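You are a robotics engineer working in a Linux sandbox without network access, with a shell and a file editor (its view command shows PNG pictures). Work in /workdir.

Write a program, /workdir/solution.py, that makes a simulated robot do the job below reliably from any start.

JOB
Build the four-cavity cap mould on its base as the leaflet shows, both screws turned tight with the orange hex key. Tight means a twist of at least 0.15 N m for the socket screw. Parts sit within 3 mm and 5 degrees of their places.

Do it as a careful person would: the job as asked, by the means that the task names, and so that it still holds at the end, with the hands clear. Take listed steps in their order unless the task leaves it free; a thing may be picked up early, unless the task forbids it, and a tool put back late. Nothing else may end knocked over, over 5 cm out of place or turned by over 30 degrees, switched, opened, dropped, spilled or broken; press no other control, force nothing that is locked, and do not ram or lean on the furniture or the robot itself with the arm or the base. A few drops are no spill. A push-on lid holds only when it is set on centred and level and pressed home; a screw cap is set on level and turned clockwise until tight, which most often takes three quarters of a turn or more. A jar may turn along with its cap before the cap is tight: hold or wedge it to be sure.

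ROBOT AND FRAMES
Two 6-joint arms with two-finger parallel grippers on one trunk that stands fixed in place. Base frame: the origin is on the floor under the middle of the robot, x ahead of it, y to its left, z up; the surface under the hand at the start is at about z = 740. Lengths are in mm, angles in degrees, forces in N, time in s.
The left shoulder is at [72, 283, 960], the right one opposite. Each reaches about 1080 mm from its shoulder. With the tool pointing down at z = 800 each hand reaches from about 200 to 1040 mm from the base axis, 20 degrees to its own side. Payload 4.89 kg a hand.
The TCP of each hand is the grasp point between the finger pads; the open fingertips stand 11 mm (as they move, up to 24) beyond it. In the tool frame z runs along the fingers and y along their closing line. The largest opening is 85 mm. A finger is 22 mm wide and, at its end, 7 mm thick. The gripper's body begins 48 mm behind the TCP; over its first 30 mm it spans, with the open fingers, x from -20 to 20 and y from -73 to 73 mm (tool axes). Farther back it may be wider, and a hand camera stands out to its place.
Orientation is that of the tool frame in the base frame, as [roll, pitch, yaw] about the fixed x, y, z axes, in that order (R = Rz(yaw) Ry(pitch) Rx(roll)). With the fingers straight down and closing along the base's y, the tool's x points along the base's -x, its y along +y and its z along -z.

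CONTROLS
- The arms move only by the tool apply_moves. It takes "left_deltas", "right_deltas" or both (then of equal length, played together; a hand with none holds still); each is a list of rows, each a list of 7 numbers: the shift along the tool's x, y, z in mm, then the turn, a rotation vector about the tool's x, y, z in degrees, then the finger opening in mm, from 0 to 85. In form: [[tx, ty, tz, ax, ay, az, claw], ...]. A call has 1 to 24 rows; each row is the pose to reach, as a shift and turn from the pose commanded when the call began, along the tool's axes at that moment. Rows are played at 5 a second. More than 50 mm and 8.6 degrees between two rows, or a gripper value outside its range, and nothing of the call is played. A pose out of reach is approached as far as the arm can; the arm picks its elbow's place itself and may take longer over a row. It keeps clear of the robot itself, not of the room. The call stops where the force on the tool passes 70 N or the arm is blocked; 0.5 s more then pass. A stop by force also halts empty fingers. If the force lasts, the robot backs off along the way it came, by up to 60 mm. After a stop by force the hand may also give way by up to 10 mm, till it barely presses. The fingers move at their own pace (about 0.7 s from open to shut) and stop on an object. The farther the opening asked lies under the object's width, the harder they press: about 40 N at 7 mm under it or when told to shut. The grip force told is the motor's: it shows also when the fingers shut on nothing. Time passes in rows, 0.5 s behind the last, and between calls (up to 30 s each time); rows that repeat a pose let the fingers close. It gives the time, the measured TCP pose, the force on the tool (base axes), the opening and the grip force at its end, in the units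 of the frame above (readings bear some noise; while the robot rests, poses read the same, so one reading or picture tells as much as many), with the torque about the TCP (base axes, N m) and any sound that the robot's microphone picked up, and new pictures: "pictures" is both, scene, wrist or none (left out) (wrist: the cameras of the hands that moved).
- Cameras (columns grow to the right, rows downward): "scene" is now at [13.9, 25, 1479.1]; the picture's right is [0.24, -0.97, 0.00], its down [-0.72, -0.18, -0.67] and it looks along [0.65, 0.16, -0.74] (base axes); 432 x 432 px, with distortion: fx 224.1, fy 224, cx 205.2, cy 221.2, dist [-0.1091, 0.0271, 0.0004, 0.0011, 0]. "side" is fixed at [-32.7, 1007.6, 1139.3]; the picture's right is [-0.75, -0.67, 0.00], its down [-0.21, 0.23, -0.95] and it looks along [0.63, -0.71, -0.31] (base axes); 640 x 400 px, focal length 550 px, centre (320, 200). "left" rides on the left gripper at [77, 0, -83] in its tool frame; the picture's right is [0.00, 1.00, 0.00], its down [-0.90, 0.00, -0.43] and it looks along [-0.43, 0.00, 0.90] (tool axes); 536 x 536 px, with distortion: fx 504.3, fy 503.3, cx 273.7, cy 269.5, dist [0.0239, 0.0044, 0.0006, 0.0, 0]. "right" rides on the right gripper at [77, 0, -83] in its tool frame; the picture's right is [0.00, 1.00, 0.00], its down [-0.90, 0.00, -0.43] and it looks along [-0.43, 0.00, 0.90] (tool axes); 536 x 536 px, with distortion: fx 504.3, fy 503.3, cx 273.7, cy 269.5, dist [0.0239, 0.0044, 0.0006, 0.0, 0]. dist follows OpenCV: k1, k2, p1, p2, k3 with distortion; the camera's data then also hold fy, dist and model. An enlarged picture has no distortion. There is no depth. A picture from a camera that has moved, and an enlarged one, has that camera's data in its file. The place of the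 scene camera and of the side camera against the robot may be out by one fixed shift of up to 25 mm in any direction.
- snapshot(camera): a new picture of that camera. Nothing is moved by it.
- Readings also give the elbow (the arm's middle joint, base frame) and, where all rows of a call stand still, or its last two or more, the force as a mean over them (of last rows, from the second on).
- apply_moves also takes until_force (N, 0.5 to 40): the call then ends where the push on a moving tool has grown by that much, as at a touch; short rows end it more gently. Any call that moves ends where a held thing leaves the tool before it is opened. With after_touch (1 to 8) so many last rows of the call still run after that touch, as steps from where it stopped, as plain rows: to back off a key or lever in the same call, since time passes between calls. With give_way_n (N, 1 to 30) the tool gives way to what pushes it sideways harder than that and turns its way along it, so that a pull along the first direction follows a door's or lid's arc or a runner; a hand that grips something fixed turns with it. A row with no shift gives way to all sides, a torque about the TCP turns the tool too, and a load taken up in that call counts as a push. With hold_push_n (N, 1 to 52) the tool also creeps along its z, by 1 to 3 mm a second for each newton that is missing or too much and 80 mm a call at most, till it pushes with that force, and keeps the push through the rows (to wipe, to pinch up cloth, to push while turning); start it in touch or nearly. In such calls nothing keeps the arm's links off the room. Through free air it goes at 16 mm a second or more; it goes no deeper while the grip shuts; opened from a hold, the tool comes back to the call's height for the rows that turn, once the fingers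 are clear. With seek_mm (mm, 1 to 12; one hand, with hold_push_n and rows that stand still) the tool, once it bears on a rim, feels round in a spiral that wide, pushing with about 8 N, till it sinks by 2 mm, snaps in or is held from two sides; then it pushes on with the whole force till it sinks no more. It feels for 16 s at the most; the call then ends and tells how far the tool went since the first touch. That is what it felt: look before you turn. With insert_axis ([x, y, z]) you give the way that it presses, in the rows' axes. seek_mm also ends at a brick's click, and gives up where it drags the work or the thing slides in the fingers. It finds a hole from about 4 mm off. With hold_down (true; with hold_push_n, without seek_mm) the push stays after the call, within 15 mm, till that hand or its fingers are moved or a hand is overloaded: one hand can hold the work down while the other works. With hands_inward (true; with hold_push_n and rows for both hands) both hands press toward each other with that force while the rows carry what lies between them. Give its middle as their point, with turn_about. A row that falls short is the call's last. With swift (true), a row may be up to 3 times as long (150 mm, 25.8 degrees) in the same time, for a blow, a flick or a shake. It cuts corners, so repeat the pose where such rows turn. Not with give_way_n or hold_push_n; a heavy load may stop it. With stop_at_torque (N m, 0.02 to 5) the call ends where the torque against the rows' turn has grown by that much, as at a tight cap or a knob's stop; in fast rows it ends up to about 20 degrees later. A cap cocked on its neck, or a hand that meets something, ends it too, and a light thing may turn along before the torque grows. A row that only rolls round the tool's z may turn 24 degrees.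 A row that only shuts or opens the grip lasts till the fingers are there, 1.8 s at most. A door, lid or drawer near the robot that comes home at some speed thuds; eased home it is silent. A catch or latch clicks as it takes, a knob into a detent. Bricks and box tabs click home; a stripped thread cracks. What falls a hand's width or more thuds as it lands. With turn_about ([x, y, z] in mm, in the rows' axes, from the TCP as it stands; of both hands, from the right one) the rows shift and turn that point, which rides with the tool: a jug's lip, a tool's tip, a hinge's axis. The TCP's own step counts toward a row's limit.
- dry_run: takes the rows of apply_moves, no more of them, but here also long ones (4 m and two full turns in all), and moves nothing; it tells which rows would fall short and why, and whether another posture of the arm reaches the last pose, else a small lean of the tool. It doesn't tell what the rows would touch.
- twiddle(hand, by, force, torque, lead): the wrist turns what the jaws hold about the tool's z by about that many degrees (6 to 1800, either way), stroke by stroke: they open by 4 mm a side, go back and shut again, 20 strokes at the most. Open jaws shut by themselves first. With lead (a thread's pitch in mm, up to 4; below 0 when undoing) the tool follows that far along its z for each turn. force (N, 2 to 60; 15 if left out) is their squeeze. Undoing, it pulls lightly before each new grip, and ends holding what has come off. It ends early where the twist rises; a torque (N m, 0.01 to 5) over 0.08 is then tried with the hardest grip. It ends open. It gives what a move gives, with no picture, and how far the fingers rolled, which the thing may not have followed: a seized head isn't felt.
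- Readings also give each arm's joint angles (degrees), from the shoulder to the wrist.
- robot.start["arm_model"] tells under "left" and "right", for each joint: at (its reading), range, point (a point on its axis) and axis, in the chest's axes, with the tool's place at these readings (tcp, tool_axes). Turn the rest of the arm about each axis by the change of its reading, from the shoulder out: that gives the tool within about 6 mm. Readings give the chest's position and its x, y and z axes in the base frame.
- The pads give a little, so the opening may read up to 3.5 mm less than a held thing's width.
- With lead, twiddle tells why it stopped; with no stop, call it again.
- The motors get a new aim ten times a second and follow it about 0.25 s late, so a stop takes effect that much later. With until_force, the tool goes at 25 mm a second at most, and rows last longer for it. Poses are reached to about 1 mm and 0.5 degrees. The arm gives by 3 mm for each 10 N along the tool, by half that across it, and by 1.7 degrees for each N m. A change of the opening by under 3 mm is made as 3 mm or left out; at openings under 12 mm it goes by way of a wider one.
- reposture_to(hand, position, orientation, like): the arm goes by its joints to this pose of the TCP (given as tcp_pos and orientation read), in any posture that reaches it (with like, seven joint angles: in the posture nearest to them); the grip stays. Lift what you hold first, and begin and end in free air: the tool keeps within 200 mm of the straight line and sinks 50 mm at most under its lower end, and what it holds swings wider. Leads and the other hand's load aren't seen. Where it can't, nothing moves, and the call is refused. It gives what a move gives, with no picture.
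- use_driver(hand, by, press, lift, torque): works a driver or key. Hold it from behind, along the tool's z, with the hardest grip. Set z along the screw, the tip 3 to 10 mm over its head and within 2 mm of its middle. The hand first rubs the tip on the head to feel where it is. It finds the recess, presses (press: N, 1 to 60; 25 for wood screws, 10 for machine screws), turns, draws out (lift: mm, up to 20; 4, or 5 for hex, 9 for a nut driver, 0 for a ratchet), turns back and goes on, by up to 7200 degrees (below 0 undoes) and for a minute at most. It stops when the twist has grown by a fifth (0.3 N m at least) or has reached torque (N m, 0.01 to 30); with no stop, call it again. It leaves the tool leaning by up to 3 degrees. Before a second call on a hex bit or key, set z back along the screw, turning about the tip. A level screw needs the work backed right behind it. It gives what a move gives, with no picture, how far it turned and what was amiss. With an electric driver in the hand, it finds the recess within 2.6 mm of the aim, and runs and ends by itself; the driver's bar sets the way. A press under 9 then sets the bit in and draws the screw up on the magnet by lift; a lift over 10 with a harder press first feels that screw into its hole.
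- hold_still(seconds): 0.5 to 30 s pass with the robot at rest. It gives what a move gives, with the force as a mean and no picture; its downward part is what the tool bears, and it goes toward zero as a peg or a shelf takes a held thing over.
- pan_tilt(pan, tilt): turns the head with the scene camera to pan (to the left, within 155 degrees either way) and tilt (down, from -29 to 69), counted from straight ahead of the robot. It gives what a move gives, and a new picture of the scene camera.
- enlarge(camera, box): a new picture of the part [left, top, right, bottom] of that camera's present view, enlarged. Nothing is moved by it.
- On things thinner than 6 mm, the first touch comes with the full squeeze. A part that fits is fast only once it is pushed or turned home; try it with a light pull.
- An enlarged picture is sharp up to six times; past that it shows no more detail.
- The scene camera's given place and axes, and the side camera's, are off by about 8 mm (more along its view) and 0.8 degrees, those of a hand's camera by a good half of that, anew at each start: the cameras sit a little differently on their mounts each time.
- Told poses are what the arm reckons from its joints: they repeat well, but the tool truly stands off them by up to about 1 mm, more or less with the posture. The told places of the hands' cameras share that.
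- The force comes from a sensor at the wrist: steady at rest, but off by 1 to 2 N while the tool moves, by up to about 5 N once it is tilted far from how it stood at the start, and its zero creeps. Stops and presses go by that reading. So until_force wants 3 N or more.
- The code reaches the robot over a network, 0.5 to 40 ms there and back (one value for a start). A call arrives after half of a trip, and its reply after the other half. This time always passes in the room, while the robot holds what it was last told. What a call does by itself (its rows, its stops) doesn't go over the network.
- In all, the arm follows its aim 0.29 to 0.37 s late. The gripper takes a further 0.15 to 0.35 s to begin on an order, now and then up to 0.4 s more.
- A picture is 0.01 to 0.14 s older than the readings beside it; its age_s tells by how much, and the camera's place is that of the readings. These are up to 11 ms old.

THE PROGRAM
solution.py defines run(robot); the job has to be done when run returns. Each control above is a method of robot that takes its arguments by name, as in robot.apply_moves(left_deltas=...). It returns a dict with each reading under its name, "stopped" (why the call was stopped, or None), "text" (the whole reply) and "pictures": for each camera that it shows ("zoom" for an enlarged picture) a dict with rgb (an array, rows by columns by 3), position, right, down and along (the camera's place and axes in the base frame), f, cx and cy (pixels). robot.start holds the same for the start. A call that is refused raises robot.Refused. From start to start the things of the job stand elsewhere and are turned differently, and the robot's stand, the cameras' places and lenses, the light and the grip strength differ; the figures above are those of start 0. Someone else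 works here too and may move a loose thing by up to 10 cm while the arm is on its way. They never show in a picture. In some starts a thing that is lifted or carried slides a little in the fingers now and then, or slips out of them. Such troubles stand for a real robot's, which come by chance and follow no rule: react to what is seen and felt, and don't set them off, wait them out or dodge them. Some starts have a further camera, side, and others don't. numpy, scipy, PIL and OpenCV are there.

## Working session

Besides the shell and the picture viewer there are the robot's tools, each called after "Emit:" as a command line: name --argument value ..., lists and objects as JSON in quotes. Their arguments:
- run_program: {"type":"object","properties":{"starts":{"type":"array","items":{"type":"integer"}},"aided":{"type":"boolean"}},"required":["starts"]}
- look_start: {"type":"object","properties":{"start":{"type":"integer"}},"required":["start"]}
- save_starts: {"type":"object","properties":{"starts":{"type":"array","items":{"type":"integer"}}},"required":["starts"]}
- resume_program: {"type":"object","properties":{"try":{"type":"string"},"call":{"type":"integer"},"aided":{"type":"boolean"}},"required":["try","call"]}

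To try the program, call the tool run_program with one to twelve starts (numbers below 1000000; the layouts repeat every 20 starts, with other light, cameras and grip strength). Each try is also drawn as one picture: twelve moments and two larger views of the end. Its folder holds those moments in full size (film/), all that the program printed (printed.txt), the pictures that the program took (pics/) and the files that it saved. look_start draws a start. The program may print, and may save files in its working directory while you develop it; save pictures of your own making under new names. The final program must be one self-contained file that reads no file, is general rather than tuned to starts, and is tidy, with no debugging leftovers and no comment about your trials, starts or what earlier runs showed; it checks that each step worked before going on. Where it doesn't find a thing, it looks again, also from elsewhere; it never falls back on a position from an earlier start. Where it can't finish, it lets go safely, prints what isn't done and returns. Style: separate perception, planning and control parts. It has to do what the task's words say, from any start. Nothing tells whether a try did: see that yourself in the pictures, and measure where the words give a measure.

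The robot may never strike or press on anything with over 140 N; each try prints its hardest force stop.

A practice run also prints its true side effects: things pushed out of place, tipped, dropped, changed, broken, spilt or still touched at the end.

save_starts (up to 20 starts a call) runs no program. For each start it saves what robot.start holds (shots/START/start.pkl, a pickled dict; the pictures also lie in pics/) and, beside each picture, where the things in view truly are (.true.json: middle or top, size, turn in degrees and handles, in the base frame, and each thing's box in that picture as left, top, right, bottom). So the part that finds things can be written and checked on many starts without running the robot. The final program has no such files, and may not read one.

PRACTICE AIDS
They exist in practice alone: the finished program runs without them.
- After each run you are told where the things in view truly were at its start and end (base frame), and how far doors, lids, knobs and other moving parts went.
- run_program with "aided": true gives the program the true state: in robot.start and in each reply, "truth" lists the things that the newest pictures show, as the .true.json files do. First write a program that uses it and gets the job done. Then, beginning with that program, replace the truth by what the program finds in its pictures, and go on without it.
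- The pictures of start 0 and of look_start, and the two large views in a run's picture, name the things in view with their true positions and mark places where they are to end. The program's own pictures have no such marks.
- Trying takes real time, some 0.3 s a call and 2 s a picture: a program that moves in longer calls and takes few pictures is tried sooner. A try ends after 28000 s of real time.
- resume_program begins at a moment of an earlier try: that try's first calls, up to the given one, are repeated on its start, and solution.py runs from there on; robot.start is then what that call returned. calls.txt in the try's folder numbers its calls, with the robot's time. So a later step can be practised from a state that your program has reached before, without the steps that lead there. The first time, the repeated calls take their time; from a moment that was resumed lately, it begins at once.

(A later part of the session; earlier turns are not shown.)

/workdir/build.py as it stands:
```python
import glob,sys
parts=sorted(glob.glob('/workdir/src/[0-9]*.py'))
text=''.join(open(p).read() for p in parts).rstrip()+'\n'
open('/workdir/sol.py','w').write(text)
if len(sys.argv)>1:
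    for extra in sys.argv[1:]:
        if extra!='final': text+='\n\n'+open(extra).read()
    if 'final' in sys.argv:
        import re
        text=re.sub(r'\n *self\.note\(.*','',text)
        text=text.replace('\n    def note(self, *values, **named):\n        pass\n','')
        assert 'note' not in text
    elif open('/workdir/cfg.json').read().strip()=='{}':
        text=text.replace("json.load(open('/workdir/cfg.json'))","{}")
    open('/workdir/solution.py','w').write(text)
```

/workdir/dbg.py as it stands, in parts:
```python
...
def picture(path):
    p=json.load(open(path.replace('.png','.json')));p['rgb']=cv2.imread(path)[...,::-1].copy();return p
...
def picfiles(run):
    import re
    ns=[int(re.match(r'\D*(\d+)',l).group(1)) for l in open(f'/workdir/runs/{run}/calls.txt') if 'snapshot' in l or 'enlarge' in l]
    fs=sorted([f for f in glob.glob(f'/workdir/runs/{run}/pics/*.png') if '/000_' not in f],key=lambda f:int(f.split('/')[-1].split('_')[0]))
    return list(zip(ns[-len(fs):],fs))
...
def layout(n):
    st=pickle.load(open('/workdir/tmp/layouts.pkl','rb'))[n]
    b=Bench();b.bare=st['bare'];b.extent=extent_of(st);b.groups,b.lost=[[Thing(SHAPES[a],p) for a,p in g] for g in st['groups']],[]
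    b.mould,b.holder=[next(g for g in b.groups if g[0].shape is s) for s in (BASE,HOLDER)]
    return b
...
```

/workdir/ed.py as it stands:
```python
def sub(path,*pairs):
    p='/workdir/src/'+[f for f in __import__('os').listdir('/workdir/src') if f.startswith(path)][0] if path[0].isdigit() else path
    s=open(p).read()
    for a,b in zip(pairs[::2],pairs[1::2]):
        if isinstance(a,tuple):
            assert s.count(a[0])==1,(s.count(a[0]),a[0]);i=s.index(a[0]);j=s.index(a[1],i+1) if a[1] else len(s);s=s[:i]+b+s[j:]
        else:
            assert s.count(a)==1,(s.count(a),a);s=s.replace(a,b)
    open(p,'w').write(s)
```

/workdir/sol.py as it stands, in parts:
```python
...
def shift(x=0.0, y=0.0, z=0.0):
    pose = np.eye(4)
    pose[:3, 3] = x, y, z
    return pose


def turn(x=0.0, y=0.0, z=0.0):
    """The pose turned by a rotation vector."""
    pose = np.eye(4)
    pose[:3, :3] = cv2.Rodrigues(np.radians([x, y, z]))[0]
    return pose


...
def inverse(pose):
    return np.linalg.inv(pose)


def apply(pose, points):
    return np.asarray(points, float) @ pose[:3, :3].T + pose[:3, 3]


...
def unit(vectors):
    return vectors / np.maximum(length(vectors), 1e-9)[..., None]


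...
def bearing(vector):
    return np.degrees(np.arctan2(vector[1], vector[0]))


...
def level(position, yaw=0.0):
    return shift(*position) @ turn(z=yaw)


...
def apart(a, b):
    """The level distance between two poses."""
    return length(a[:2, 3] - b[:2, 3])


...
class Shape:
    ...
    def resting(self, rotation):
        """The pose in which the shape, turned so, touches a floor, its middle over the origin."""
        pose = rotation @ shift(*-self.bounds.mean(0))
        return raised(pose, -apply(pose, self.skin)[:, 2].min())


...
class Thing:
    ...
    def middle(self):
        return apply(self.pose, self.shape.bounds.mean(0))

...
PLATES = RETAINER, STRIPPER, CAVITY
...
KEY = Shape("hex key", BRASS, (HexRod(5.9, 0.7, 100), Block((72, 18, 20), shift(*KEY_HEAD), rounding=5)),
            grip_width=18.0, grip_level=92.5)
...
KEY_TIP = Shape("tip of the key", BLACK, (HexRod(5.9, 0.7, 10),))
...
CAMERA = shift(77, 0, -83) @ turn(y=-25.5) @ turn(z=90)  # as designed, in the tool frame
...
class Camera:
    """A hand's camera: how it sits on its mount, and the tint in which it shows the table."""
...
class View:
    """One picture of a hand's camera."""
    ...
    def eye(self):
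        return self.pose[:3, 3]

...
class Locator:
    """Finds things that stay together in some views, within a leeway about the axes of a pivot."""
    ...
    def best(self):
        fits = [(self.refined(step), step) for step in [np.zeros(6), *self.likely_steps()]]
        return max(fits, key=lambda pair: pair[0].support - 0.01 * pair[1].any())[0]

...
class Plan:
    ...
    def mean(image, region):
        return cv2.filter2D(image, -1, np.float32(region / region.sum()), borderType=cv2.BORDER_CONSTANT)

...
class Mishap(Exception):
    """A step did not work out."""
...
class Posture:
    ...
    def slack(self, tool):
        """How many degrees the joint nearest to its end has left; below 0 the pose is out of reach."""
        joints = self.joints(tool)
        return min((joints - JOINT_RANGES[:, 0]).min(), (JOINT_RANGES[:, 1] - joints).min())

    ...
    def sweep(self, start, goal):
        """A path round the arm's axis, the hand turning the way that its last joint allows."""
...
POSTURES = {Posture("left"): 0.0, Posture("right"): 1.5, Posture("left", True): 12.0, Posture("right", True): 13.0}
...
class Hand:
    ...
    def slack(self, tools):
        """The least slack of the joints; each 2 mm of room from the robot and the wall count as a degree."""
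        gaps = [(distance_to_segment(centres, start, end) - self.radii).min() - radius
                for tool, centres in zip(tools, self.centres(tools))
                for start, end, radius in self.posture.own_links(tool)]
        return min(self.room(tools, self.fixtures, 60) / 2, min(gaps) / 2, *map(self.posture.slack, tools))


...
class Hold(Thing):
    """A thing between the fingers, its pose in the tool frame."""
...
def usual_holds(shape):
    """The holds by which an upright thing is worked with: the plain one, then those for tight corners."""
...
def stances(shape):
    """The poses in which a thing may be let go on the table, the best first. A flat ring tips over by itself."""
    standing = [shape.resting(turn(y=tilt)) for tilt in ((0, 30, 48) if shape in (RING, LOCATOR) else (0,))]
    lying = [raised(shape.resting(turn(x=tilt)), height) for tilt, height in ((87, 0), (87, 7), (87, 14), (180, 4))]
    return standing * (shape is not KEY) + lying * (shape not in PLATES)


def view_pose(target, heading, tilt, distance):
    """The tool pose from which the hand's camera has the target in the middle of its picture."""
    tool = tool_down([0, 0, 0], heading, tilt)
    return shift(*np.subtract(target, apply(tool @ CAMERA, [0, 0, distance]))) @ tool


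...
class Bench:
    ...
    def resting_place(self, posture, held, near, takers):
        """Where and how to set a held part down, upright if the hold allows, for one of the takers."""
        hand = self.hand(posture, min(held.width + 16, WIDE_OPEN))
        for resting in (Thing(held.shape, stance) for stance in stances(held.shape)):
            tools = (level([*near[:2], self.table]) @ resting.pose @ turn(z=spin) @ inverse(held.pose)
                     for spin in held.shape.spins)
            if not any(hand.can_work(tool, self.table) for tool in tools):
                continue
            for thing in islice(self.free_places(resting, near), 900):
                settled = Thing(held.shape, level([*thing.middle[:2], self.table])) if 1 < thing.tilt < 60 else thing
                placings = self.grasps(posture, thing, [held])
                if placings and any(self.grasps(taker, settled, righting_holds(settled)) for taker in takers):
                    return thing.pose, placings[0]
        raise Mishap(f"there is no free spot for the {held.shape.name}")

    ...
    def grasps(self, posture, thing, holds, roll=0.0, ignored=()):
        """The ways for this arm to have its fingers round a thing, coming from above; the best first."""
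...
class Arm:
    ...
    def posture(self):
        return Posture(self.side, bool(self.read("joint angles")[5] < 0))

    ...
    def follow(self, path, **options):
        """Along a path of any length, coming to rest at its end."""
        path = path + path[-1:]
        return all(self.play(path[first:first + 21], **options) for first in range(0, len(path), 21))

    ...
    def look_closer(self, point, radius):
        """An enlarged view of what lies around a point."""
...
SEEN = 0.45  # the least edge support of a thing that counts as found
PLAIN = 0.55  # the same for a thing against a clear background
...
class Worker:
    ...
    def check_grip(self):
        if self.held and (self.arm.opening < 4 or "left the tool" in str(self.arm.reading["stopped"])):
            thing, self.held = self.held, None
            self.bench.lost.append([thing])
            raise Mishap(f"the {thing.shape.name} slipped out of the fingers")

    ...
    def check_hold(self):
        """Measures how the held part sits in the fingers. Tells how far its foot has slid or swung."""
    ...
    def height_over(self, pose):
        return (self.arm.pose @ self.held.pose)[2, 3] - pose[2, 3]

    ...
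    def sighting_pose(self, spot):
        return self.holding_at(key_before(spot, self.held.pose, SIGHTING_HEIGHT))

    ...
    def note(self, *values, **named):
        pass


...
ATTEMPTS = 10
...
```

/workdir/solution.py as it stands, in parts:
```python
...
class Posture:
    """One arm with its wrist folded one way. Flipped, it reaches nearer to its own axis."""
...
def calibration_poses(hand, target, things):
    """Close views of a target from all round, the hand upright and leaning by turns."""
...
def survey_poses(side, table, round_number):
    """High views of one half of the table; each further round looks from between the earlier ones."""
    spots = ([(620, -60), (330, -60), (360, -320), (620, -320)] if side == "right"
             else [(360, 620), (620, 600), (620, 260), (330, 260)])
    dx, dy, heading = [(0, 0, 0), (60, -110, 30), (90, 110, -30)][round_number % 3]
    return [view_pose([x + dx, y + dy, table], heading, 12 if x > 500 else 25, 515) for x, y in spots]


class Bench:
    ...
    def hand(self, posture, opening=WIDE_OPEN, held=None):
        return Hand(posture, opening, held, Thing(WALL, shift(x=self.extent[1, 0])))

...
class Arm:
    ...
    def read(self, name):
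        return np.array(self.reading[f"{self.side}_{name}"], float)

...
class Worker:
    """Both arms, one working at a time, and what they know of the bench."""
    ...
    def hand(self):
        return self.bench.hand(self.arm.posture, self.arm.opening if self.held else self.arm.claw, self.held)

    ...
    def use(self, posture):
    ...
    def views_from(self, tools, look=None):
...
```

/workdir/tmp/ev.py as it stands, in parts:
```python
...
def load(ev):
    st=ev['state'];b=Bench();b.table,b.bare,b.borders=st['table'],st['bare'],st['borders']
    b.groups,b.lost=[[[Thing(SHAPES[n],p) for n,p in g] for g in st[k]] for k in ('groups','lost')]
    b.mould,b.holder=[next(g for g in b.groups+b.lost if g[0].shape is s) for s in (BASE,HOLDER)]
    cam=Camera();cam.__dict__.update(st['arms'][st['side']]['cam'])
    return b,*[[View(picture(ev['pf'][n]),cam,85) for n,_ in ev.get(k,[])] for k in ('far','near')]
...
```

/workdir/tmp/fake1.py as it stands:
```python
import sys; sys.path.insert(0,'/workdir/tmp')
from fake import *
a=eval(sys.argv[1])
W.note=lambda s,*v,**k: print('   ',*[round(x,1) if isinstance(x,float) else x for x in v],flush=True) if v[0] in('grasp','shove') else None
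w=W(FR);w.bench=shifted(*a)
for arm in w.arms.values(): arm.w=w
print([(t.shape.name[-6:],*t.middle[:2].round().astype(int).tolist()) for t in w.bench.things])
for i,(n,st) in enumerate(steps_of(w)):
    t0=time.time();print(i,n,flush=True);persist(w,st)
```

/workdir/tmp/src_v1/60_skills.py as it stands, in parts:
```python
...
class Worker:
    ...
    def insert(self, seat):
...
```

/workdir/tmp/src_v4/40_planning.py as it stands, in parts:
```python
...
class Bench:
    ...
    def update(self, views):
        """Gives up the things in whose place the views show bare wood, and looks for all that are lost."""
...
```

```bash
cd /workdir && cat > tmp/probe.py <<'E'
import json, pickle
CFG = json.load(open('/workdir/cfg.json'))
def run(robot):
    w = Worker(robot); data = {'left': [], 'right': []}
    def look():
        v = w.arm.look(); data[w.arm.side].append((v.tool, w.arm.read('tcp_pos'), w.arm.read('orientation'))); return v
    for side in ('right', 'left'):
        w.use(Posture(side))
        w.views_from(survey_poses(side, 740, 0)[1:3], look)
        w.views_from(calibration_poses(w.bench.hand(w.arm.posture), np.array([500, 150, 870.]), []), look)
    pickle.dump(data, open('probe.pkl', 'wb'))
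E
python3 build.py tmp/probe.py && tail -3 solution.py && sed -n 70,140p dev.py
```

```text
        w.views_from(survey_poses(side, 740, 0)[1:3], look)
        w.views_from(calibration_poses(w.bench.hand(w.arm.posture), np.array([500, 150, 870.]), []), look)
    pickle.dump(data, open('probe.pkl', 'wb'))
                seated=[(SEATS.index(s), b.mould.index(t)) for s, t in b.seated.items() if t in b.mould], side=w.arm.side, held=w.held and (w.held.shape.name, w.held.pose, w.held.width), n=w.robot.n, opening=w.arm.opening,
                arms={s: dict(cam=dict(a.camera.__dict__), claw=a.claw, table=a.table, bias=a.bias, looks=a.looks, commanded=a.commanded, agreements=a.agreements) for s, a in w.arms.items()})


def _restore(w, st):
    b = w.bench
    b.table, b.bare = st['table'], st['bare'] if st['bare'].shape[1] == 2 else st['bare'][st['bare'][:, 2] > 35, :2]
    b.extent = st.get('extent', np.array([b.bare.min(0) - 40, b.bare.max(0) + 40]))
    if 'groups' in st:
        b.groups, b.lost = [[[Thing(SHAPES[n], p) for n, p in g] for g in st[k]] for k in ('groups', 'lost')]
    else:
        things = [Thing(SHAPES[n], p) for n, p in st['things']]
        mould = [things[i] for i in st['mould']]
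        holder = [t for t in things if t.shape is HOLDER] + [t for t in things if t.shape in (PILLAR, SPRUE, KEY) and t not in mould]
        b.groups, b.lost = [mould, holder] + [[t] for t in things if t not in mould + holder], []
    b.mould, b.holder = [next(g for g in b.groups + b.lost if g[0].shape is s) for s in (BASE, HOLDER)]
    b.seated = {SEATS[i]: b.mould[j] for i, j in st.get('seated', [])}
    w.arm, w.held = w.arms[st['side']], st['held'] and Hold(SHAPES[st['held'][0]], *st['held'][1:])
    w.robot.n += CFG.get('call', st['n'])
    for s, d in st['arms'].items():
        d = dict(d)
        w.arms[s].camera.__dict__.update(d.pop('cam'))
        if length((d['commanded'] - w.arms[s].pose)[:3, 3]) > 2:
            d.update(commanded=w.arms[s].pose, claw=0 if w.held and s == w.arm.side else w.arms[s].opening)
        w.arms[s].__dict__.update(d)


if CFG.get('twist'):
    _seat_pose = Bench.seat_pose
    Bench.seat_pose = lambda b, seat: _seat_pose(b, seat) @ turn(z=CFG['twist'] * (seat.shape is RETAINER))
_steps_of, _run = steps_of, run


def steps_of(worker):
    steps = list(enumerate(_steps_of(worker)))
    if CFG.get('resume'):
        _restore(worker, pickle.load(open(f"/workdir/runs/{CFG['resume']}/states.pkl", 'rb'))[CFG['step']])
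        steps = steps[CFG['step']:]
    if CFG.get('script'):
        steps = [(CFG['step'], ('script', lambda: exec(open('/workdir/tmp/' + CFG['script']).read(), {**globals(), 'w': worker})))]
    steps = [s for s in steps if s[0] < CFG.get('until', 99)]
    states = {}
    if CFG.get('drops'):
        import random
        rng = random.Random(str(worker.robot.start['left_tcp_pos']) + str(worker.robot.start['pictures']['left']['f']) + str(CFG.get('seed')))
        kinds = CFG.get('kinds') or [[1, 2, 3, 4], [6, 7], [8, 9], [11, 12], [14, 15, 16, 17], [19, 20], [21], [22], [5, 13, 18]]
        DROPS.update(worker=worker, plan={rng.choice(kind): rng.randrange(1, 14) for kind in rng.sample(kinds, CFG['drops'])})
    if CFG.get('force'):
        import random
        rng = random.Random(str(worker.robot.start['pictures']['left']['f']))
        sweep, index = rng.choice([60, 120, 120, 180]), rng.choice([0, 3, 3, 5, 4])
        print('FORCED', sweep, index)
        globals()['SWEEPS'] = tuple(s for s in SWEEPS if s <= sweep)
        if index:
            _able, _press = Worker.able_postures, pressing_pose
            def able(w, hold, pose):
                forced = usual_holds(hold.shape)[index] if hold.shape.round else hold
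                if DROPS.get('step') in (2, 7, 12, 15, 20, 21, 22) and not np.allclose(hold.pose, forced.pose) and _able(w, forced, pose):
                    return []
                return _able(w, hold, pose)
            Worker.able_postures = able
            class Tight:
                slack = staticmethod(lambda tools: -1)
            globals()['pressing_pose'] = lambda hand, *a: _press(Tight if DROPS.get('step') in (12, 20) else hand, *a)
    def wrapped(i, name, step):
        def go():
            states.setdefault(i, _state(worker))
            pickle.dump(states, open('states.pkl', 'wb'))
            print(f"#{i} {name} call {worker.robot.n} t {worker.arm.reading['time']} {worker.arm.side}")
            DROPS['step'] = i
            if time.time() - T0 > CFG.get('limit', 1e9):
```

Emit:
run_program --starts '[206,12,186]'

```text
start 206: the program ran to its end; ended at 73 s after 48 calls; force stops 0; side effects: none; picture: runs/051_start206/film.png
truly, at the start (base frame, mm): mould base middle [511.0, 185.0, 752.0], turned -95.0 degrees; core retainer plate middle [366.0, 428.0, 746.0], turned 92.0 degrees; stripper plate middle [471.0, 546.0, 746.0], turned -95.0 degrees; cavity plate middle [597.0, 504.0, 753.0], turned -99.0 degrees; core middle [377.0, 80.0, 764.0], turned 93.0 degrees; stripper ring middle [350.0, -255.0, 746.0], turned 79.0 degrees; core middle [396.0, 15.0, 764.0], turned 121.0 degrees; stripper ring middle [493.0, -165.0, 746.0], turned -100.0 degrees; core middle [320.0, 94.0, 764.0], turned -149.0 degrees; stripper ring middle [408.0, -221.0, 746.0], turned 29.0 degrees; core middle [624.0, 97.0, 764.0], turned 112.0 degrees; stripper ring middle [556.0, -154.0, 746.0], turned 131.0 degrees; guide pillar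 middle [636.0, -24.0, 783.0], turned -81.0 degrees; guide bush middle [625.0, 262.0, 756.0], turned 57.0 degrees; guide pillar middle [642.0, -63.0, 783.0], turned -81.0 degrees; guide bush middle [407.0, 252.0, 756.0], turned -125.0 degrees
truly, at the end (base frame, mm): mould base middle [511.0, 185.0, 752.0], turned -95.0 degrees; core retainer plate middle [366.0, 428.0, 746.0], turned 92.0 degrees; stripper plate middle [471.0, 546.0, 746.0], turned -95.0 degrees; cavity plate middle [597.0, 504.0, 753.0], turned -99.0 degrees; core middle [377.0, 80.0, 764.0], turned 93.0 degrees; stripper ring middle [350.0, -255.0, 746.0], turned 79.0 degrees; core middle [396.0, 15.0, 764.0], turned 121.0 degrees; stripper ring middle [493.0, -165.0, 746.0], turned -100.0 degrees; core middle [320.0, 94.0, 764.0], turned -149.0 degrees; stripper ring middle [408.0, -221.0, 746.0], turned 29.0 degrees; core middle [624.0, 97.0, 764.0], turned 112.0 degrees; stripper ring middle [556.0, -154.0, 746.0], turned 131.0 degrees; guide pillar middle [636.0, -24.0, 783.0], turned -81.0 degrees; guide bush middle [625.0, 262.0, 756.0], turned 57.0 degrees; guide pillar middle [642.0, -63.0, 783.0], turned -81.0 degrees; guide bush middle [407.0, 252.0, 756.0], turned -125.0 degrees

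start 12: the program ran to its end; ended at 74 s after 49 calls; force stops 0; side effects: none; picture: runs/051_start12/film.png
truly, at the start (base frame, mm): mould base middle [343.0, 121.0, 752.0], turned 34.0 degrees; core retainer plate middle [268.0, 528.0, 746.0], turned -72.0 degrees; stripper plate middle [398.0, 423.0, 746.0], turned -88.0 degrees; cavity plate middle [539.0, 506.0, 753.0], turned -95.0 degrees; core middle [538.0, 131.0, 764.0], turned 132.0 degrees; stripper ring middle [392.0, -315.0, 746.0], turned -126.0 degrees; core middle [252.0, -140.0, 764.0], turned 122.0 degrees; stripper ring middle [318.0, -379.0, 746.0], turned 124.0 degrees; core middle [279.0, -258.0, 764.0], turned 109.0 degrees; stripper ring middle [596.0, -383.0, 746.0], turned 65.0 degrees; core middle [310.0, -102.0, 764.0], turned 70.0 degrees; stripper ring middle [353.0, -217.0, 746.0], turned 106.0 degrees; guide pillar middle [515.0, -120.0, 783.0], turned -90.0 degrees; guide bush middle [432.0, -255.0, 756.0], turned -36.0 degrees; guide pillar middle [515.0, -160.0, 783.0], turned -90.0 degrees; guide bush middle [551.0, -49.0, 756.0], turned -148.0 degrees
truly, at the end (base frame, mm): mould base middle [343.0, 121.0, 752.0], turned 34.0 degrees; core retainer plate middle [268.0, 528.0, 746.0], turned -72.0 degrees; stripper plate middle [398.0, 423.0, 746.0], turned -88.0 degrees; cavity plate middle [539.0, 506.0, 753.0], turned -95.0 degrees; core middle [538.0, 131.0, 764.0], turned 132.0 degrees; stripper ring middle [392.0, -315.0, 746.0], turned -126.0 degrees; core middle [252.0, -140.0, 764.0], turned 122.0 degrees; stripper ring middle [318.0, -379.0, 746.0], turned 124.0 degrees; core middle [279.0, -258.0, 764.0], turned 109.0 degrees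; stripper ring middle [596.0, -383.0, 746.0], turned 65.0 degrees; core middle [310.0, -102.0, 764.0], turned 70.0 degrees; stripper ring middle [353.0, -217.0, 746.0], turned 106.0 degrees; guide pillar middle [515.0, -120.0, 783.0], turned -90.0 degrees; guide bush middle [432.0, -255.0, 756.0], turned -36.0 degrees; guide pillar middle [515.0, -160.0, 783.0], turned -90.0 degrees; guide bush middle [551.0, -49.0, 756.0], turned -148.0 degrees

start 186: the program ran to its end; ended at 69 s after 48 calls; force stops 0; side effects: none; picture: runs/051_start186/film.png
truly, at the start (base frame, mm): mould base middle [511.0, 185.0, 752.0], turned -95.0 degrees; core retainer plate middle [366.0, 428.0, 746.0], turned 92.0 degrees; stripper plate middle [471.0, 546.0, 746.0], turned -95.0 degrees; cavity plate middle [597.0, 504.0, 753.0], turned -99.0 degrees; core middle [377.0, 80.0, 764.0], turned 93.0 degrees; stripper ring middle [350.0, -255.0, 746.0], turned 79.0 degrees; core middle [396.0, 15.0, 764.0], turned 121.0 degrees; stripper ring middle [493.0, -165.0, 746.0], turned -100.0 degrees; core middle [320.0, 94.0, 764.0], turned -149.0 degrees; stripper ring middle [408.0, -221.0, 746.0], turned 29.0 degrees; core middle [624.0, 97.0, 764.0], turned 112.0 degrees; stripper ring middle [556.0, -154.0, 746.0], turned 131.0 degrees; guide pillar middle [636.0, -24.0, 783.0], turned -81.0 degrees; guide bush middle [625.0, 262.0, 756.0], turned 57.0 degrees; guide pillar middle [642.0, -63.0, 783.0], turned -81.0 degrees; guide bush middle [407.0, 252.0, 756.0], turned -125.0 degrees
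truly, at the end (base frame, mm): mould base middle [511.0, 185.0, 752.0], turned -95.0 degrees; core retainer plate middle [366.0, 428.0, 746.0], turned 92.0 degrees; stripper plate middle [471.0, 546.0, 746.0], turned -95.0 degrees; cavity plate middle [597.0, 504.0, 753.0], turned -99.0 degrees; core middle [377.0, 80.0, 764.0], turned 93.0 degrees; stripper ring middle [350.0, -255.0, 746.0], turned 79.0 degrees; core middle [396.0, 15.0, 764.0], turned 121.0 degrees; stripper ring middle [493.0, -165.0, 746.0], turned -100.0 degrees; core middle [320.0, 94.0, 764.0], turned -149.0 degrees; stripper ring middle [408.0, -221.0, 746.0], turned 29.0 degrees; core middle [624.0, 97.0, 764.0], turned 112.0 degrees; stripper ring middle [556.0, -154.0, 746.0], turned 131.0 degrees; guide pillar middle [636.0, -24.0, 783.0], turned -81.0 degrees; guide bush middle [625.0, 262.0, 756.0], turned 57.0 degrees; guide pillar middle [642.0, -63.0, 783.0], turned -81.0 degrees; guide bush middle [407.0, 252.0, 756.0], turned -125.0 degrees
```

```bash
cd /workdir && cat > tmp/t7.py <<'E'
import sys; sys.path.insert(0,'/workdir')
from dbg import *
for f in sorted(glob.glob('runs/050_*/probe.pkl')):
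    for side,D in pickle.load(open(f,'rb')).items():
        A=np.vstack([np.c_[np.eye(3),t[:3,:3]] for t,p,o in D]);y=np.concatenate([t[:3,3]-p for t,p,o in D])
        x=np.linalg.lstsq(A,y,rcond=None)[0]
        print(f[5:17],side,len(D),'bias',x[:3],'d',x[3:],'rms %.2f'%np.std(A@x-y))
        if '186' in f: print(y.reshape(-1,3).T)
E
python3 tmp/t7.py
```

```text
(no output)
```

```bash
cd /workdir && cp tmp/final_v11.py solution.py; sed -i 's/050_/051_/' tmp/t7.py; python3 tmp/t7.py; grep -n "\.tool\b" src/*.py | grep -v "grasp.tool\|placing.tool" | cut -c1-150; grep -n "first_view\|looks" src/*.py; grep -n "^def on_table" -A16 src/30_perception.py
```

```text
051_start12/ left 7 bias [0.33 0.7  0.15] d [3.95 0.07 1.87] rms 0.16
051_start12/ right 6 bias [-0.64  0.72 -0.86] d [-0.09 -0.03  0.08] rms 0.12
051_start186 left 7 bias [0.29 0.47 0.97] d [-0.32 -0.    0.69] rms 0.10
[[0.43 0.49 0.09 0.6  0.49 0.18 0.34]
 [0.27 0.59 0.37 0.76 0.46 0.24 0.5 ]
 [0.14 0.18 0.26 0.32 0.23 0.4  0.15]]
051_start186 right 6 bias [-0.63  0.47 -1.04] d [-0.11  0.11 -0.21] rms 0.14
[[-0.56 -0.45 -0.74 -0.26 -0.76 -0.74]
 [ 0.62  0.82  0.09  0.48  0.31  0.56]
 [-0.93 -0.98 -0.76 -0.88 -0.92 -0.78]]
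051_start206 left 7 bias [0.3  0.38 0.84] d [-3.08 -0.03  6.66] rms 0.09
051_start206 right 6 bias [-0.64  0.69 -1.23] d [ 1.22 -0.25  0.23] rms 0.13
src/30_perception.py:47:        self.tool = self.told @ inverse(CAMERA)
src/30_perception.py:87:            sections = self.project(apply(self.tool, finger_sections(self.opening, side)))
src/50_control.py:100:        self.bias = self.bias + (view.tool - self.pose)[:3, 3] / self.looks
src/50_control.py:109:        point = apply(view.tool @ inverse(self.pose), point)
src/60_skills.py:170:        in_hand = moved([self.held], view.tool) if self.held else []
src/60_skills.py:208:            self.bench.refused.append((self.arm.posture, view.tool))
src/60_skills.py:242:        pivot, yaw = view.tool @ shift(*apply(held.pose, shape.waist)), 0 if shape.round else 1
src/60_skills.py:243:        near, far = [Locator([view], moved([held], view.tool), pivot, leeway, self.bench.things, held=True).best()
src/60_skills.py:249:        before, held.pose = ends_of(held), inverse(view.tool) @ fit.move @ view.tool @ held.pose
src/60_skills.py:501:            tip = Thing(KEY_TIP, view.tool @ held.pose)
src/60_skills.py:502:            pivot = view.tool @ shift(*held.pose[:3, 3])
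src/60_skills.py:508:                held.pose = inverse(view.tool) @ fit.move @ tip.pose
src/60_skills.py:523:        pivot = view.tool @ shift(*held.pose[:3, 3])
src/60_skills.py:524:        fit = Locator([view], moved([held], view.tool), pivot, [0, 0, 0, 1, 10, 1], held=True).best()
src/60_skills.py:526:        held.pose = inverse(view.tool) @ fit.move @ view.tool @ held.pose
src/30_perception.py:444:    """For edges of each direction, how much every pixel looks like one."""
src/40_planning.py:315:    """High views of one half of the table; each further round looks from between the earlier ones."""
src/50_control.py:13:        self.bias, self.looks = np.zeros(3), 0  # how the readings stand off the poses told with pictures
src/50_control.py:14:        self.first_view = self.look()
src/50_control.py:99:        self.looks += 1
src/50_control.py:100:        self.bias = self.bias + (view.tool - self.pose)[:3, 3] / self.looks
src/50_control.py:108:        view = self.first_view
320:def on_table(view, things, reach, others=()):
321-    """Fits things that rest together at a known height. An uncalibrated camera needs more leeway."""
322-    first, slack = things[0], 0.0 if view.camera.calibrated else 1.0
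323-    yaw = reach / 4 if not first.shape.round else 3 * reach * abs(np.sin(np.radians(first.tilt)))
324-    pivot = first.pose if first.upright else level(first.middle)
325-    return Locator([view], things, pivot, [reach, reach, 18 * slack, slack / 2, slack / 2, yaw], others).best()
326-
327-
328-def vanished(views, thing, others):
329-    """Whether the views show the place of a thing, but not the thing."""
330-    fits = [on_table(view, [thing], 2.0, others) for view in views if view.shows(thing.middle[None])[0]]
331-    counts = [fit.count * (fit.count >= 25) for fit in fits]
332-    return sum(counts) >= 60 and np.average([fit.support for fit in fits], weights=counts) < 0.25
333-
334-
335-def wood_share(view, thing):
336-    """How much of the table just around a standing thing shows as bare wood."""
```

```bash
cd /workdir && for f in $(grep -l "was not found; trying" runs/*/printed.txt runs/*/log.txt 2>/dev/null); do echo "$f $(grep -c 'was not found' $f) $(grep -c 'mould is built' $f)"; done | tail -12
python3 - <<'E'
from ed import sub
sub('30','''    """A hand's camera: how it sits on its mount, and the tint in which it shows the table."""

    def __init__(self):
        self.mount, self.calibrated, self.wood = np.eye(4), False, None
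''','''    """A hand's camera: its told place on the hand, how it truly sits there, and the tint of the table in it."""

    def __init__(self):
        self.place, self.mount, self.calibrated, self.wood = CAMERA, np.eye(4), False, None
''','''        self.tool = self.told @ inverse(CAMERA)
''','','''    @property
    def pose(self):
        return self.told @ self.camera.mount
''','''    @property
    def tool(self):
        return self.told @ inverse(self.camera.place)

    @property
    def pose(self):
        return self.told @ self.camera.mount
''')
sub('50','''        self.bias, self.looks = np.zeros(3), 0  # how the readings stand off the poses told with pictures
''','''        self.looks = []  # for each picture, the camera's told pose and the reading of the TCP
        self.bias = np.zeros(3)  # how the readings stand off the poses told with pictures
''','''        self.looks += 1
        self.bias = self.bias + (view.tool - self.pose)[:3, 3] / self.looks
        return view
''','''        self.looks.append((view.told, self.read("tcp_pos")))
        self.bias = self.bias + (view.tool - self.pose)[:3, 3] / len(self.looks)
        return view

    def place_camera(self):
        """Finds the camera's told place. Its offset from the design turns with the hand; the bias does not."""
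        tools = np.array([told @ inverse(CAMERA) for told, _ in self.looks])
        gaps = tools[:, :3, 3] - [reading for _, reading in self.looks]
        terms = np.vstack([np.c_[tool[:3, :3], np.eye(3)] for tool in tools])
        offset = np.linalg.lstsq(terms, gaps.ravel(), rcond=0.01)[0][:3]
        offset[np.abs(offset) < [0.5, 0.5, 1.3]] = 0  # no more than the readings' scatter
        self.camera.place, self.bias = shift(*offset) @ CAMERA, (gaps - tools[:, :3, :3] @ offset).mean(0)
        self.commanded, self.agreements = self.pose, 1
''')
sub('60','''self.views_from(max(choices, key=len))
''','''self.views_from(max(choices, key=len))
        self.arm.place_camera()
''','(held.pose - CAMERA @ self.arm.camera.mount)','(held.pose - self.arm.camera.place @ self.arm.camera.mount)',
('    def sight_key(self):','    def gauge_key'),'''    def find_tip(self, spot):
        """Updates the held key by the direction of its tip. The shaft mirrors, so it is turned until it stands out."""
        held = self.held
        for yaw in (0, -30, 30, -60):
            tool = self.sighting_pose(spot @ turn(z=yaw))
            if yaw and self.hand().slack([tool]) < 2:
                continue
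            self.arm.follow(self.arm.posture.sweep(self.arm.commanded, tool))
            self.check_grip()
            view = self.arm.look_closer((self.arm.pose @ held.pose)[:3, 3], 25)
            tip = Thing(KEY_TIP, view.tool @ held.pose)
            pivot = view.tool @ shift(*held.pose[:3, 3])
            near, far = [Locator([view], [tip], pivot, [*reach, 0, 0, 0, 0], held=True).best()
                         for reach in ((3, 3), (15, 5))]
            fit = far if far.support > near.support + 0.08 else near
            self.note("tip", near, far, yaw, pivot=pivot)
            if fit.support >= (SEEN if fit is near else PLAIN):
                held.pose = inverse(view.tool) @ fit.move @ tip.pose
                return True
        return False

    def sight_key(self, spot):
        """Measures the key's tip against a light spot. Tells how far off it was thought to be."""
        before = self.held.pose
        if not self.find_tip(spot):
            self.check_hold()
            if not self.find_tip(spot):
                raise Mishap("the key's tip was not made out")
        return apart(self.held.pose, before)

''','''            arm.follow(arm.posture.sweep(arm.commanded, self.sighting_pose(ledge)))
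            self.check_grip()
            if self.sight_key() > 1.2 or in_doubt:''','''            if self.sight_key(ledge) > 1.2 or in_doubt:''',
'''            self.sight_key()
''','''            self.sight_key(holder.pose @ middle)
        if not self.held:
            raise Mishap("the hex key slipped out of the fingers")
''',
'''            for radius in (3, 4, 5):
''','''            if shape.slender and self.height_over(pose) > guided:
                guided = near  # under a harder push it may seem to enter by sliding up the fingers
            for radius in (3, 4, 5):
''','''            raise Mishap(f"the {shape.name} was not found")''','''            raise NotFound(f"the {shape.name} was not found")''')
sub('40','''def rows_for(''','''class NotFound(Mishap):
    """A search of the whole table did not turn up a part."""


def rows_for(''','''    return standing * (shape is not KEY) + lying * (shape not in PLATES)
''','''    if shape is KEY:
        return lying + [shape.resting(turn(x=30) @ turn(y=70))]
    return standing + lying * (shape not in PLATES)
''','''the best first. A flat ring tips over by itself."""''','''the best first. Some tip over by themselves."""''')
sub('70','ATTEMPTS = 10\n','ATTEMPTS = 10  # at one step\nSEARCHES = 4  # for one missing part\n','''    worker.bench.refused.clear()
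''','''    worker.bench.refused.clear()
    searches = 0
''','''            if attempt == ATTEMPTS - 1:''','''            searches += isinstance(mishap, NotFound)
            if attempt == ATTEMPTS - 1 or searches == SEARCHES:''')
E
python3 build.py; cat > tmp/t8.py <<'E'
import sys; sys.path.insert(0,'/workdir')
from dbg import *
cv2.setNumThreads(1)
# offsets from probe data
class A(Arm):
    def __init__(s): s.camera=Camera()
    pose=np.eye(4)
for f in sorted(glob.glob('runs/051_*/probe.pkl')):
    for side,D in pickle.load(open(f,'rb')).items():
        a=A();a.looks=[(t@CAMERA,p) for t,p,o in D];a.place_camera();print(f[5:17],side,(a.camera.place-CAMERA)[:3,3],a.bias)
# tip supports where there is no tip
C=pickle.load(open('tmp/049_start194.pkl','rb'))[0]['left']
for run,ns in (('049_start194',(468,474,476,482,484,504,506)),('049_start206',(914,916,928,930,980,982))):
    cam=Camera();cam.__dict__.update(pickle.load(open(f'tmp/{run}.pkl','rb'))[0]['left']);pf=dict(picfiles(run));o=[]
    for n in ns:
        v=View(picture(pf[n]),cam,17);h=usual_holds(KEY)[0].pose.copy()
        ray=v.pose[:3,:3]@unit(np.r_[(v.size/2-v.centre)/v.focal,1]);h[:3,3]=apply(inverse(v.tool),v.eye+210*ray)
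        o.append([round(Locator([v],[Thing(KEY_TIP,v.tool@h)],v.tool@shift(*h[:3,3]),[*r,0,0,0,0],held=True).best().support,2) for r in ((3,3),(15,5))])
    print(o)
b=layout(14)
for sw in (0,45,-45,60,-60):
    h=usual_holds(KEY)[0];h=Hold(KEY,shift(z=9)@turn(y=sw)@shift(z=-9)@h.pose,18.);t0=time.time()
    try:
        p,g=b.resting_place(Posture('left'),h,np.array([450,0,900.]),POSTURES);print(sw,round(h.tilt),p[:3,3],Thing(KEY,p).tilt,g.tool(p)[2,:3],round(time.time()-t0))
    except Mishap as e: print(sw,e,round(time.time()-t0))
    sys.stdout.flush()
E
timeout 100 python3 tmp/t8.py
```

```text
runs/032_start54/printed.txt 6 0
runs/035_start74/printed.txt 1 1
runs/035_start83/printed.txt 3 0
runs/038_start94/printed.txt 9 0
runs/038_start95/printed.txt 6 0
runs/049_start206/printed.txt 10 0
runs/032_start54/log.txt 6 0
runs/035_start74/log.txt 1 1
runs/035_start83/log.txt 3 0
runs/038_start94/log.txt 9 0
runs/038_start95/log.txt 7 0
051_start12/ left [3.95 0.   1.87] [0.34 0.73 0.15]
051_start12/ right [0. 0. 0.] [-0.63  0.71 -0.97]
051_start186 left [0. 0. 0.] [0.37 0.46 0.24]
051_start186 right [0. 0. 0.] [-0.59  0.48 -0.87]
051_start206 left [-3.08  0.    6.66] [0.3  0.37 0.84]
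051_start206 right [1.22 0.   0.  ] [-0.68  0.64 -1.45]
[[0.17, 0.25], [0.25, 0.31], [0.25, 0.3], [0.2, 0.31], [0.09, 0.26], [0.04, 0.2], [0.07, 0.33]]
[[0.01, 0.11], [0.19, 0.19], [0.07, 0.28], [0.13, 0.23], [0.08, 0.12], [0.08, 0.16]]
0 there is no free spot for the hex key 15
45 there is no free spot for the hex key 30
-45 there is no free spot for the hex key 22
```

```bash
cd /workdir && python3 - <<'E'
from ed import sub
sub('40','''def view_pose(''','''def at_rest(thing, table):
    """A thing as it lies once it has been let go."""
    if not 1 < thing.tilt < 80:
        return thing
    spot = level([*thing.middle[:2], table], bearing(thing.pose[:2, 2]) + 90)
    return Thing(thing.shape, spot @ stances(thing.shape)[0])


def view_pose(''','''                settled = Thing(held.shape, level([*thing.middle[:2], self.table])) if 1 < thing.tilt < 60 else thing
                placings = self.grasps(posture, thing, [held])
''','''                settled, placings = at_rest(thing, self.table), self.grasps(posture, thing, [held])
''')
s=open('/workdir/tmp/t8.py').read();open('/workdir/tmp/t8.py','w').write(s[:s.index('# offsets')]+s[s.index('b=layout'):])
E
python3 build.py; (timeout 70 python3 tmp/fake1.py "(14,185,-492)" > tmp/f.txt 2>&1 &); timeout 60 python3 tmp/t8.py
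for r in runs/048_* runs/049_*; do echo -n "${r:5} $(stat -c %y $r/pics/$(ls $r/pics | head -1) | cut -c12-16)-$(stat -c %y $r/film.png | cut -c12-16); "; done; sleep 20; echo; tail -4 tmp/f.txt; python3 build.py final && python3 lint.py
```

```text
0 172 [361.2   36.41 742.65] 72.77060343704109 [ 0.76  0.5  -0.41] 0
45 127 [361.2   36.41 742.65] 72.77060343704109 [ 0.25  0.5  -0.83] 2
-45 143 [361.2   36.41 742.65] 72.77060343704109 [-0.47 -0.5  -0.73] 0
60 112 [361.2   36.41 742.65] 72.77060343704109 [ 0.03  0.5  -0.87] 2
-60 128 [361.2   36.41 742.65] 72.77060343704109 [-0.27 -0.5  -0.82] 1
048_start180 00:00-00:00; 048_start181 00:00-00:00; 048_start184 00:00-00:00; 048_start186 00:00-00:00; 048_start190 00:00-00:00; 048_start192 00:00-00:00; 048_start193 00:00-00:00; 048_start195 00:00-00:00; 048_start196 00:00-00:00; 048_start197 00:00-00:00; 048_start198 00:00-00:00; 048_start199 00:00-00:00; 049_start182 00:00-00:00; 049_start183 00:00-00:00; 049_start185 00:00-00:00; 049_start187 00:00-00:00; 049_start188 00:00-00:00; 049_start189 00:00-00:00; 049_start191 00:00-00:00; 049_start194 00:00-00:00; 049_start206 00:00-00:00; 049_start215 00:00-00:00; 049_start217 00:00-00:00; 049_start218 00:00-00:00; 
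  File "/workdir/sol.py", line 2285, in tighten
    if self.sight_key(ledge) > 1.2 or in_doubt:
       ~~~~~~~~~~~~~~^^^^^^^
TypeError: W.check_hold() takes 1 positional argument but 2 were given
unused []
undefined top x
undefined top self
2360 lines; >120: 0
```

```bash
cd /workdir && cp -r src tmp/src_v12 && cp solution.py tmp/final_v12.py && grep -c "note\|cfg" solution.py; python3 -c "import solution"
```

```text
0
```

Emit:
run_program --starts '[206,194,220,221]'

```text
start 206: the program ran to its end; ended at 1388 s after 753 calls; force stops 0; side effects: none; picture: runs/052_start206/film.png
truly, at the start (base frame, mm): mould base middle [511.0, 185.0, 752.0], turned -95.0 degrees; core retainer plate middle [366.0, 428.0, 746.0], turned 92.0 degrees; stripper plate middle [471.0, 546.0, 746.0], turned -95.0 degrees; cavity plate middle [597.0, 504.0, 753.0], turned -99.0 degrees; core middle [377.0, 80.0, 764.0], turned 93.0 degrees; stripper ring middle [350.0, -255.0, 746.0], turned 79.0 degrees; core middle [396.0, 15.0, 764.0], turned 121.0 degrees; stripper ring middle [493.0, -165.0, 746.0], turned -100.0 degrees; core middle [320.0, 94.0, 764.0], turned -149.0 degrees; stripper ring middle [408.0, -221.0, 746.0], turned 29.0 degrees; core middle [624.0, 97.0, 764.0], turned 112.0 degrees; stripper ring middle [556.0, -154.0, 746.0], turned 131.0 degrees; guide pillar middle [636.0, -24.0, 783.0], turned -81.0 degrees; guide bush middle [625.0, 262.0, 756.0], turned 57.0 degrees; guide pillar middle [642.0, -63.0, 783.0], turned -81.0 degrees; guide bush middle [407.0, 252.0, 756.0], turned -125.0 degrees
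truly, at the end (base frame, mm): mould base middle [511.0, 185.0, 752.0], turned -95.0 degrees; core retainer plate middle [512.0, 185.0, 771.0], turned 84.0 degrees; stripper plate middle [512.0, 186.0, 783.0], turned -95.0 degrees; cavity plate middle [513.0, 185.0, 802.0], turned -96.0 degrees; core middle [506.0, 123.0, 783.0], turned 28.0 degrees; stripper ring middle [518.0, 248.0, 791.0], turned 41.0 degrees; core middle [514.0, 206.0, 783.0], turned -125.0 degrees; stripper ring middle [510.0, 165.0, 791.0], turned -149.0 degrees; core middle [518.0, 248.0, 783.0], turned -35.0 degrees; stripper ring middle [514.0, 206.0, 791.0], turned 113.0 degrees; core middle [510.0, 164.0, 783.0], turned 31.0 degrees; stripper ring middle [506.0, 123.0, 791.0], turned -131.0 degrees; guide pillar middle [524.0, 302.0, 784.0], turned 26.0 degrees; guide bush middle [524.0, 303.0, 809.0], turned 142.0 degrees; guide pillar middle [501.0, 69.0, 784.0], turned -96.0 degrees; guide bush middle [501.0, 69.0, 809.0], turned 138.0 degrees
the socket screw is not where it was; trying again
The mould is built.

start 194: the program ran to its end; ended at 1344 s after 768 calls; force stops 0; side effects: none; picture: runs/052_start194/film.png
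truly, at the start (base frame, mm): mould base middle [430.0, 153.0, 752.0], turned -84.0 degrees; core retainer plate middle [271.0, 373.0, 746.0], turned -74.0 degrees; stripper plate middle [466.0, 483.0, 746.0], turned -82.0 degrees; cavity plate middle [570.0, 419.0, 753.0], turned -93.0 degrees; core middle [588.0, 222.0, 764.0], turned -131.0 degrees; stripper ring middle [368.0, -60.0, 746.0], turned 92.0 degrees; core middle [587.0, -57.0, 764.0], turned 43.0 degrees; stripper ring middle [435.0, -296.0, 746.0], turned 8.0 degrees; core middle [235.0, 124.0, 764.0], turned 166.0 degrees; stripper ring middle [256.0, -277.0, 746.0], turned -78.0 degrees; core middle [372.0, -259.0, 764.0], turned 163.0 degrees; stripper ring middle [595.0, 72.0, 746.0], turned -111.0 degrees; guide pillar middle [508.0, -63.0, 783.0], turned -88.0 degrees; guide bush middle [255.0, 49.0, 756.0], turned -158.0 degrees; guide pillar middle [510.0, -103.0, 783.0], turned -88.0 degrees; guide bush middle [281.0, -218.0, 756.0], turned -3.0 degrees
truly, at the end (base frame, mm): mould base middle [429.0, 153.0, 752.0], turned -84.0 degrees; core retainer plate middle [429.0, 152.0, 771.0], turned -83.0 degrees; stripper plate middle [429.0, 153.0, 783.0], turned -83.0 degrees; cavity plate middle [430.0, 153.0, 802.0], turned -83.0 degrees; core middle [431.0, 132.0, 783.0], turned 146.0 degrees; stripper ring middle [432.0, 132.0, 791.0], turned 70.0 degrees; core middle [427.0, 174.0, 783.0], turned 4.0 degrees; stripper ring middle [427.0, 174.0, 791.0], turned 17.0 degrees; core middle [437.0, 90.0, 783.0], turned 112.0 degrees; stripper ring middle [422.0, 215.0, 791.0], turned -93.0 degrees; core middle [422.0, 215.0, 783.0], turned 140.0 degrees; stripper ring middle [437.0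, 90.0, 791.0], turned 169.0 degrees; guide pillar middle [443.0, 37.0, 784.0], turned -143.0 degrees; guide bush middle [443.0, 37.0, 809.0], turned 148.0 degrees; guide pillar middle [416.0, 269.0, 784.0], turned -83.0 degrees; guide bush middle [416.0, 269.0, 809.0], turned -26.0 degrees
the core is not where it was; trying again
the stripper ring slipped out of the fingers; trying again
the cavity plate caught at one end; trying again
The mould is built.

start 220: the program ran to its end; ended at 1191 s after 647 calls; force stops 0; side effects: none; picture: runs/052_start220/film.png
truly, at the start (base frame, mm): mould base middle [563.0, 207.0, 752.0], turned -105.0 degrees; core retainer plate middle [362.0, 450.0, 746.0], turned -89.0 degrees; stripper plate middle [524.0, 554.0, 746.0], turned -99.0 degrees; cavity plate middle [722.0, 572.0, 753.0], turned 76.0 degrees; core middle [688.0, 46.0, 764.0], turned 9.0 degrees; stripper ring middle [373.0, -118.0, 746.0], turned 98.0 degrees; core middle [347.0, 146.0, 764.0], turned -172.0 degrees; stripper ring middle [706.0, -229.0, 746.0], turned -107.0 degrees; core middle [431.0, -9.0, 764.0], turned 103.0 degrees; stripper ring middle [504.0, -53.0, 746.0], turned -118.0 degrees; core middle [419.0, -257.0, 764.0], turned 45.0 degrees; stripper ring middle [504.0, -205.0, 746.0], turned -47.0 degrees; guide pillar middle [615.0, -20.0, 783.0], turned -90.0 degrees; guide bush middle [410.0, 243.0, 756.0], turned 140.0 degrees; guide pillar middle [615.0, -60.0, 783.0], turned -90.0 degrees; guide bush middle [695.0, -29.0, 756.0], turned 23.0 degrees
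truly, at the end (base frame, mm): mould base middle [563.0, 207.0, 752.0], turned -105.0 degrees; core retainer plate middle [562.0, 207.0, 771.0], turned -105.0 degrees; stripper plate middle [563.0, 207.0, 783.0], turned -105.0 degrees; cavity plate middle [563.0, 206.0, 802.0], turned 75.0 degrees; core middle [557.0, 187.0, 783.0], turned 99.0 degrees; stripper ring middle [557.0, 187.0, 791.0], turned -143.0 degrees; core middle [547.0, 146.0, 783.0], turned 113.0 degrees; stripper ring middle [579.0, 268.0, 791.0], turned -60.0 degrees; core middle [568.0, 228.0, 783.0], turned -152.0 degrees; stripper ring middle [547.0, 146.0, 791.0], turned -13.0 degrees; core middle [579.0, 268.0, 783.0], turned 165.0 degrees; stripper ring middle [568.0, 227.0, 791.0], turned 73.0 degrees; guide pillar middle [592.0, 320.0, 783.0], turned 15.0 degrees; guide bush middle [533.0, 93.0, 809.0], turned -145.0 degrees; guide pillar middle [533.0, 94.0, 784.0], turned -105.0 degrees; guide bush middle [592.0, 320.0, 809.0], turned 129.0 degrees
The mould is built.

start 221: the program ran to its end; ended at 1359 s after 740 calls; force stops 0; side effects: none; picture: runs/052_start221/film.png
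truly, at the start (base frame, mm): mould base middle [453.0, 212.0, 752.0], turned -90.0 degrees; core retainer plate middle [269.0, 523.0, 746.0], turned 97.0 degrees; stripper plate middle [394.0, 551.0, 746.0], turned -88.0 degrees; cavity plate middle [629.0, 509.0, 753.0], turned -165.0 degrees; core middle [293.0, 288.0, 764.0], turned 48.0 degrees; stripper ring middle [566.0, 224.0, 746.0], turned -103.0 degrees; core middle [306.0, -164.0, 764.0], turned -10.0 degrees; stripper ring middle [267.0, 177.0, 746.0], turned 39.0 degrees; core middle [374.0, 29.0, 764.0], turned 84.0 degrees; stripper ring middle [337.0, 98.0, 746.0], turned -5.0 degrees; core middle [588.0, -155.0, 764.0], turned 157.0 degrees; stripper ring middle [428.0, -66.0, 746.0], turned -27.0 degrees; guide pillar middle [516.0, -31.0, 783.0], turned -93.0 degrees; guide bush middle [272.0, -115.0, 756.0], turned 71.0 degrees; guide pillar middle [514.0, -71.0, 783.0], turned -93.0 degrees; guide bush middle [227.0, -194.0, 756.0], turned 86.0 degrees
truly, at the end (base frame, mm): mould base middle [453.0, 212.0, 752.0], turned -90.0 degrees; core retainer plate middle [453.0, 212.0, 771.0], turned 90.0 degrees; stripper plate middle [453.0, 212.0, 783.0], turned -90.0 degrees; cavity plate middle [453.0, 212.0, 802.0], turned 90.0 degrees; core middle [453.0, 149.0, 783.0], turned 47.0 degrees; stripper ring middle [453.0, 149.0, 791.0], turned 165.0 degrees; core middle [453.0, 233.0, 783.0], turned -40.0 degrees; stripper ring middle [453.0, 233.0, 791.0], turned -21.0 degrees; core middle [453.0, 191.0, 783.0], turned 128.0 degrees; stripper ring middle [453.0, 191.0, 791.0], turned -67.0 degrees; core middle [454.0, 275.0, 783.0], turned 115.0 degrees; stripper ring middle [454.0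, 275.0, 791.0], turned 94.0 degrees; guide pillar middle [452.0, 95.0, 783.0], turned -151.0 degrees; guide bush middle [454.0, 329.0, 809.0], turned -154.0 degrees; guide pillar middle [454.0, 329.0, 784.0], turned -90.0 degrees; guide bush middle [452.0, 95.0, 809.0], turned 176.0 degrees
the core is not where it was; trying again
the left arm has no clear way; trying again
The mould is built.
```

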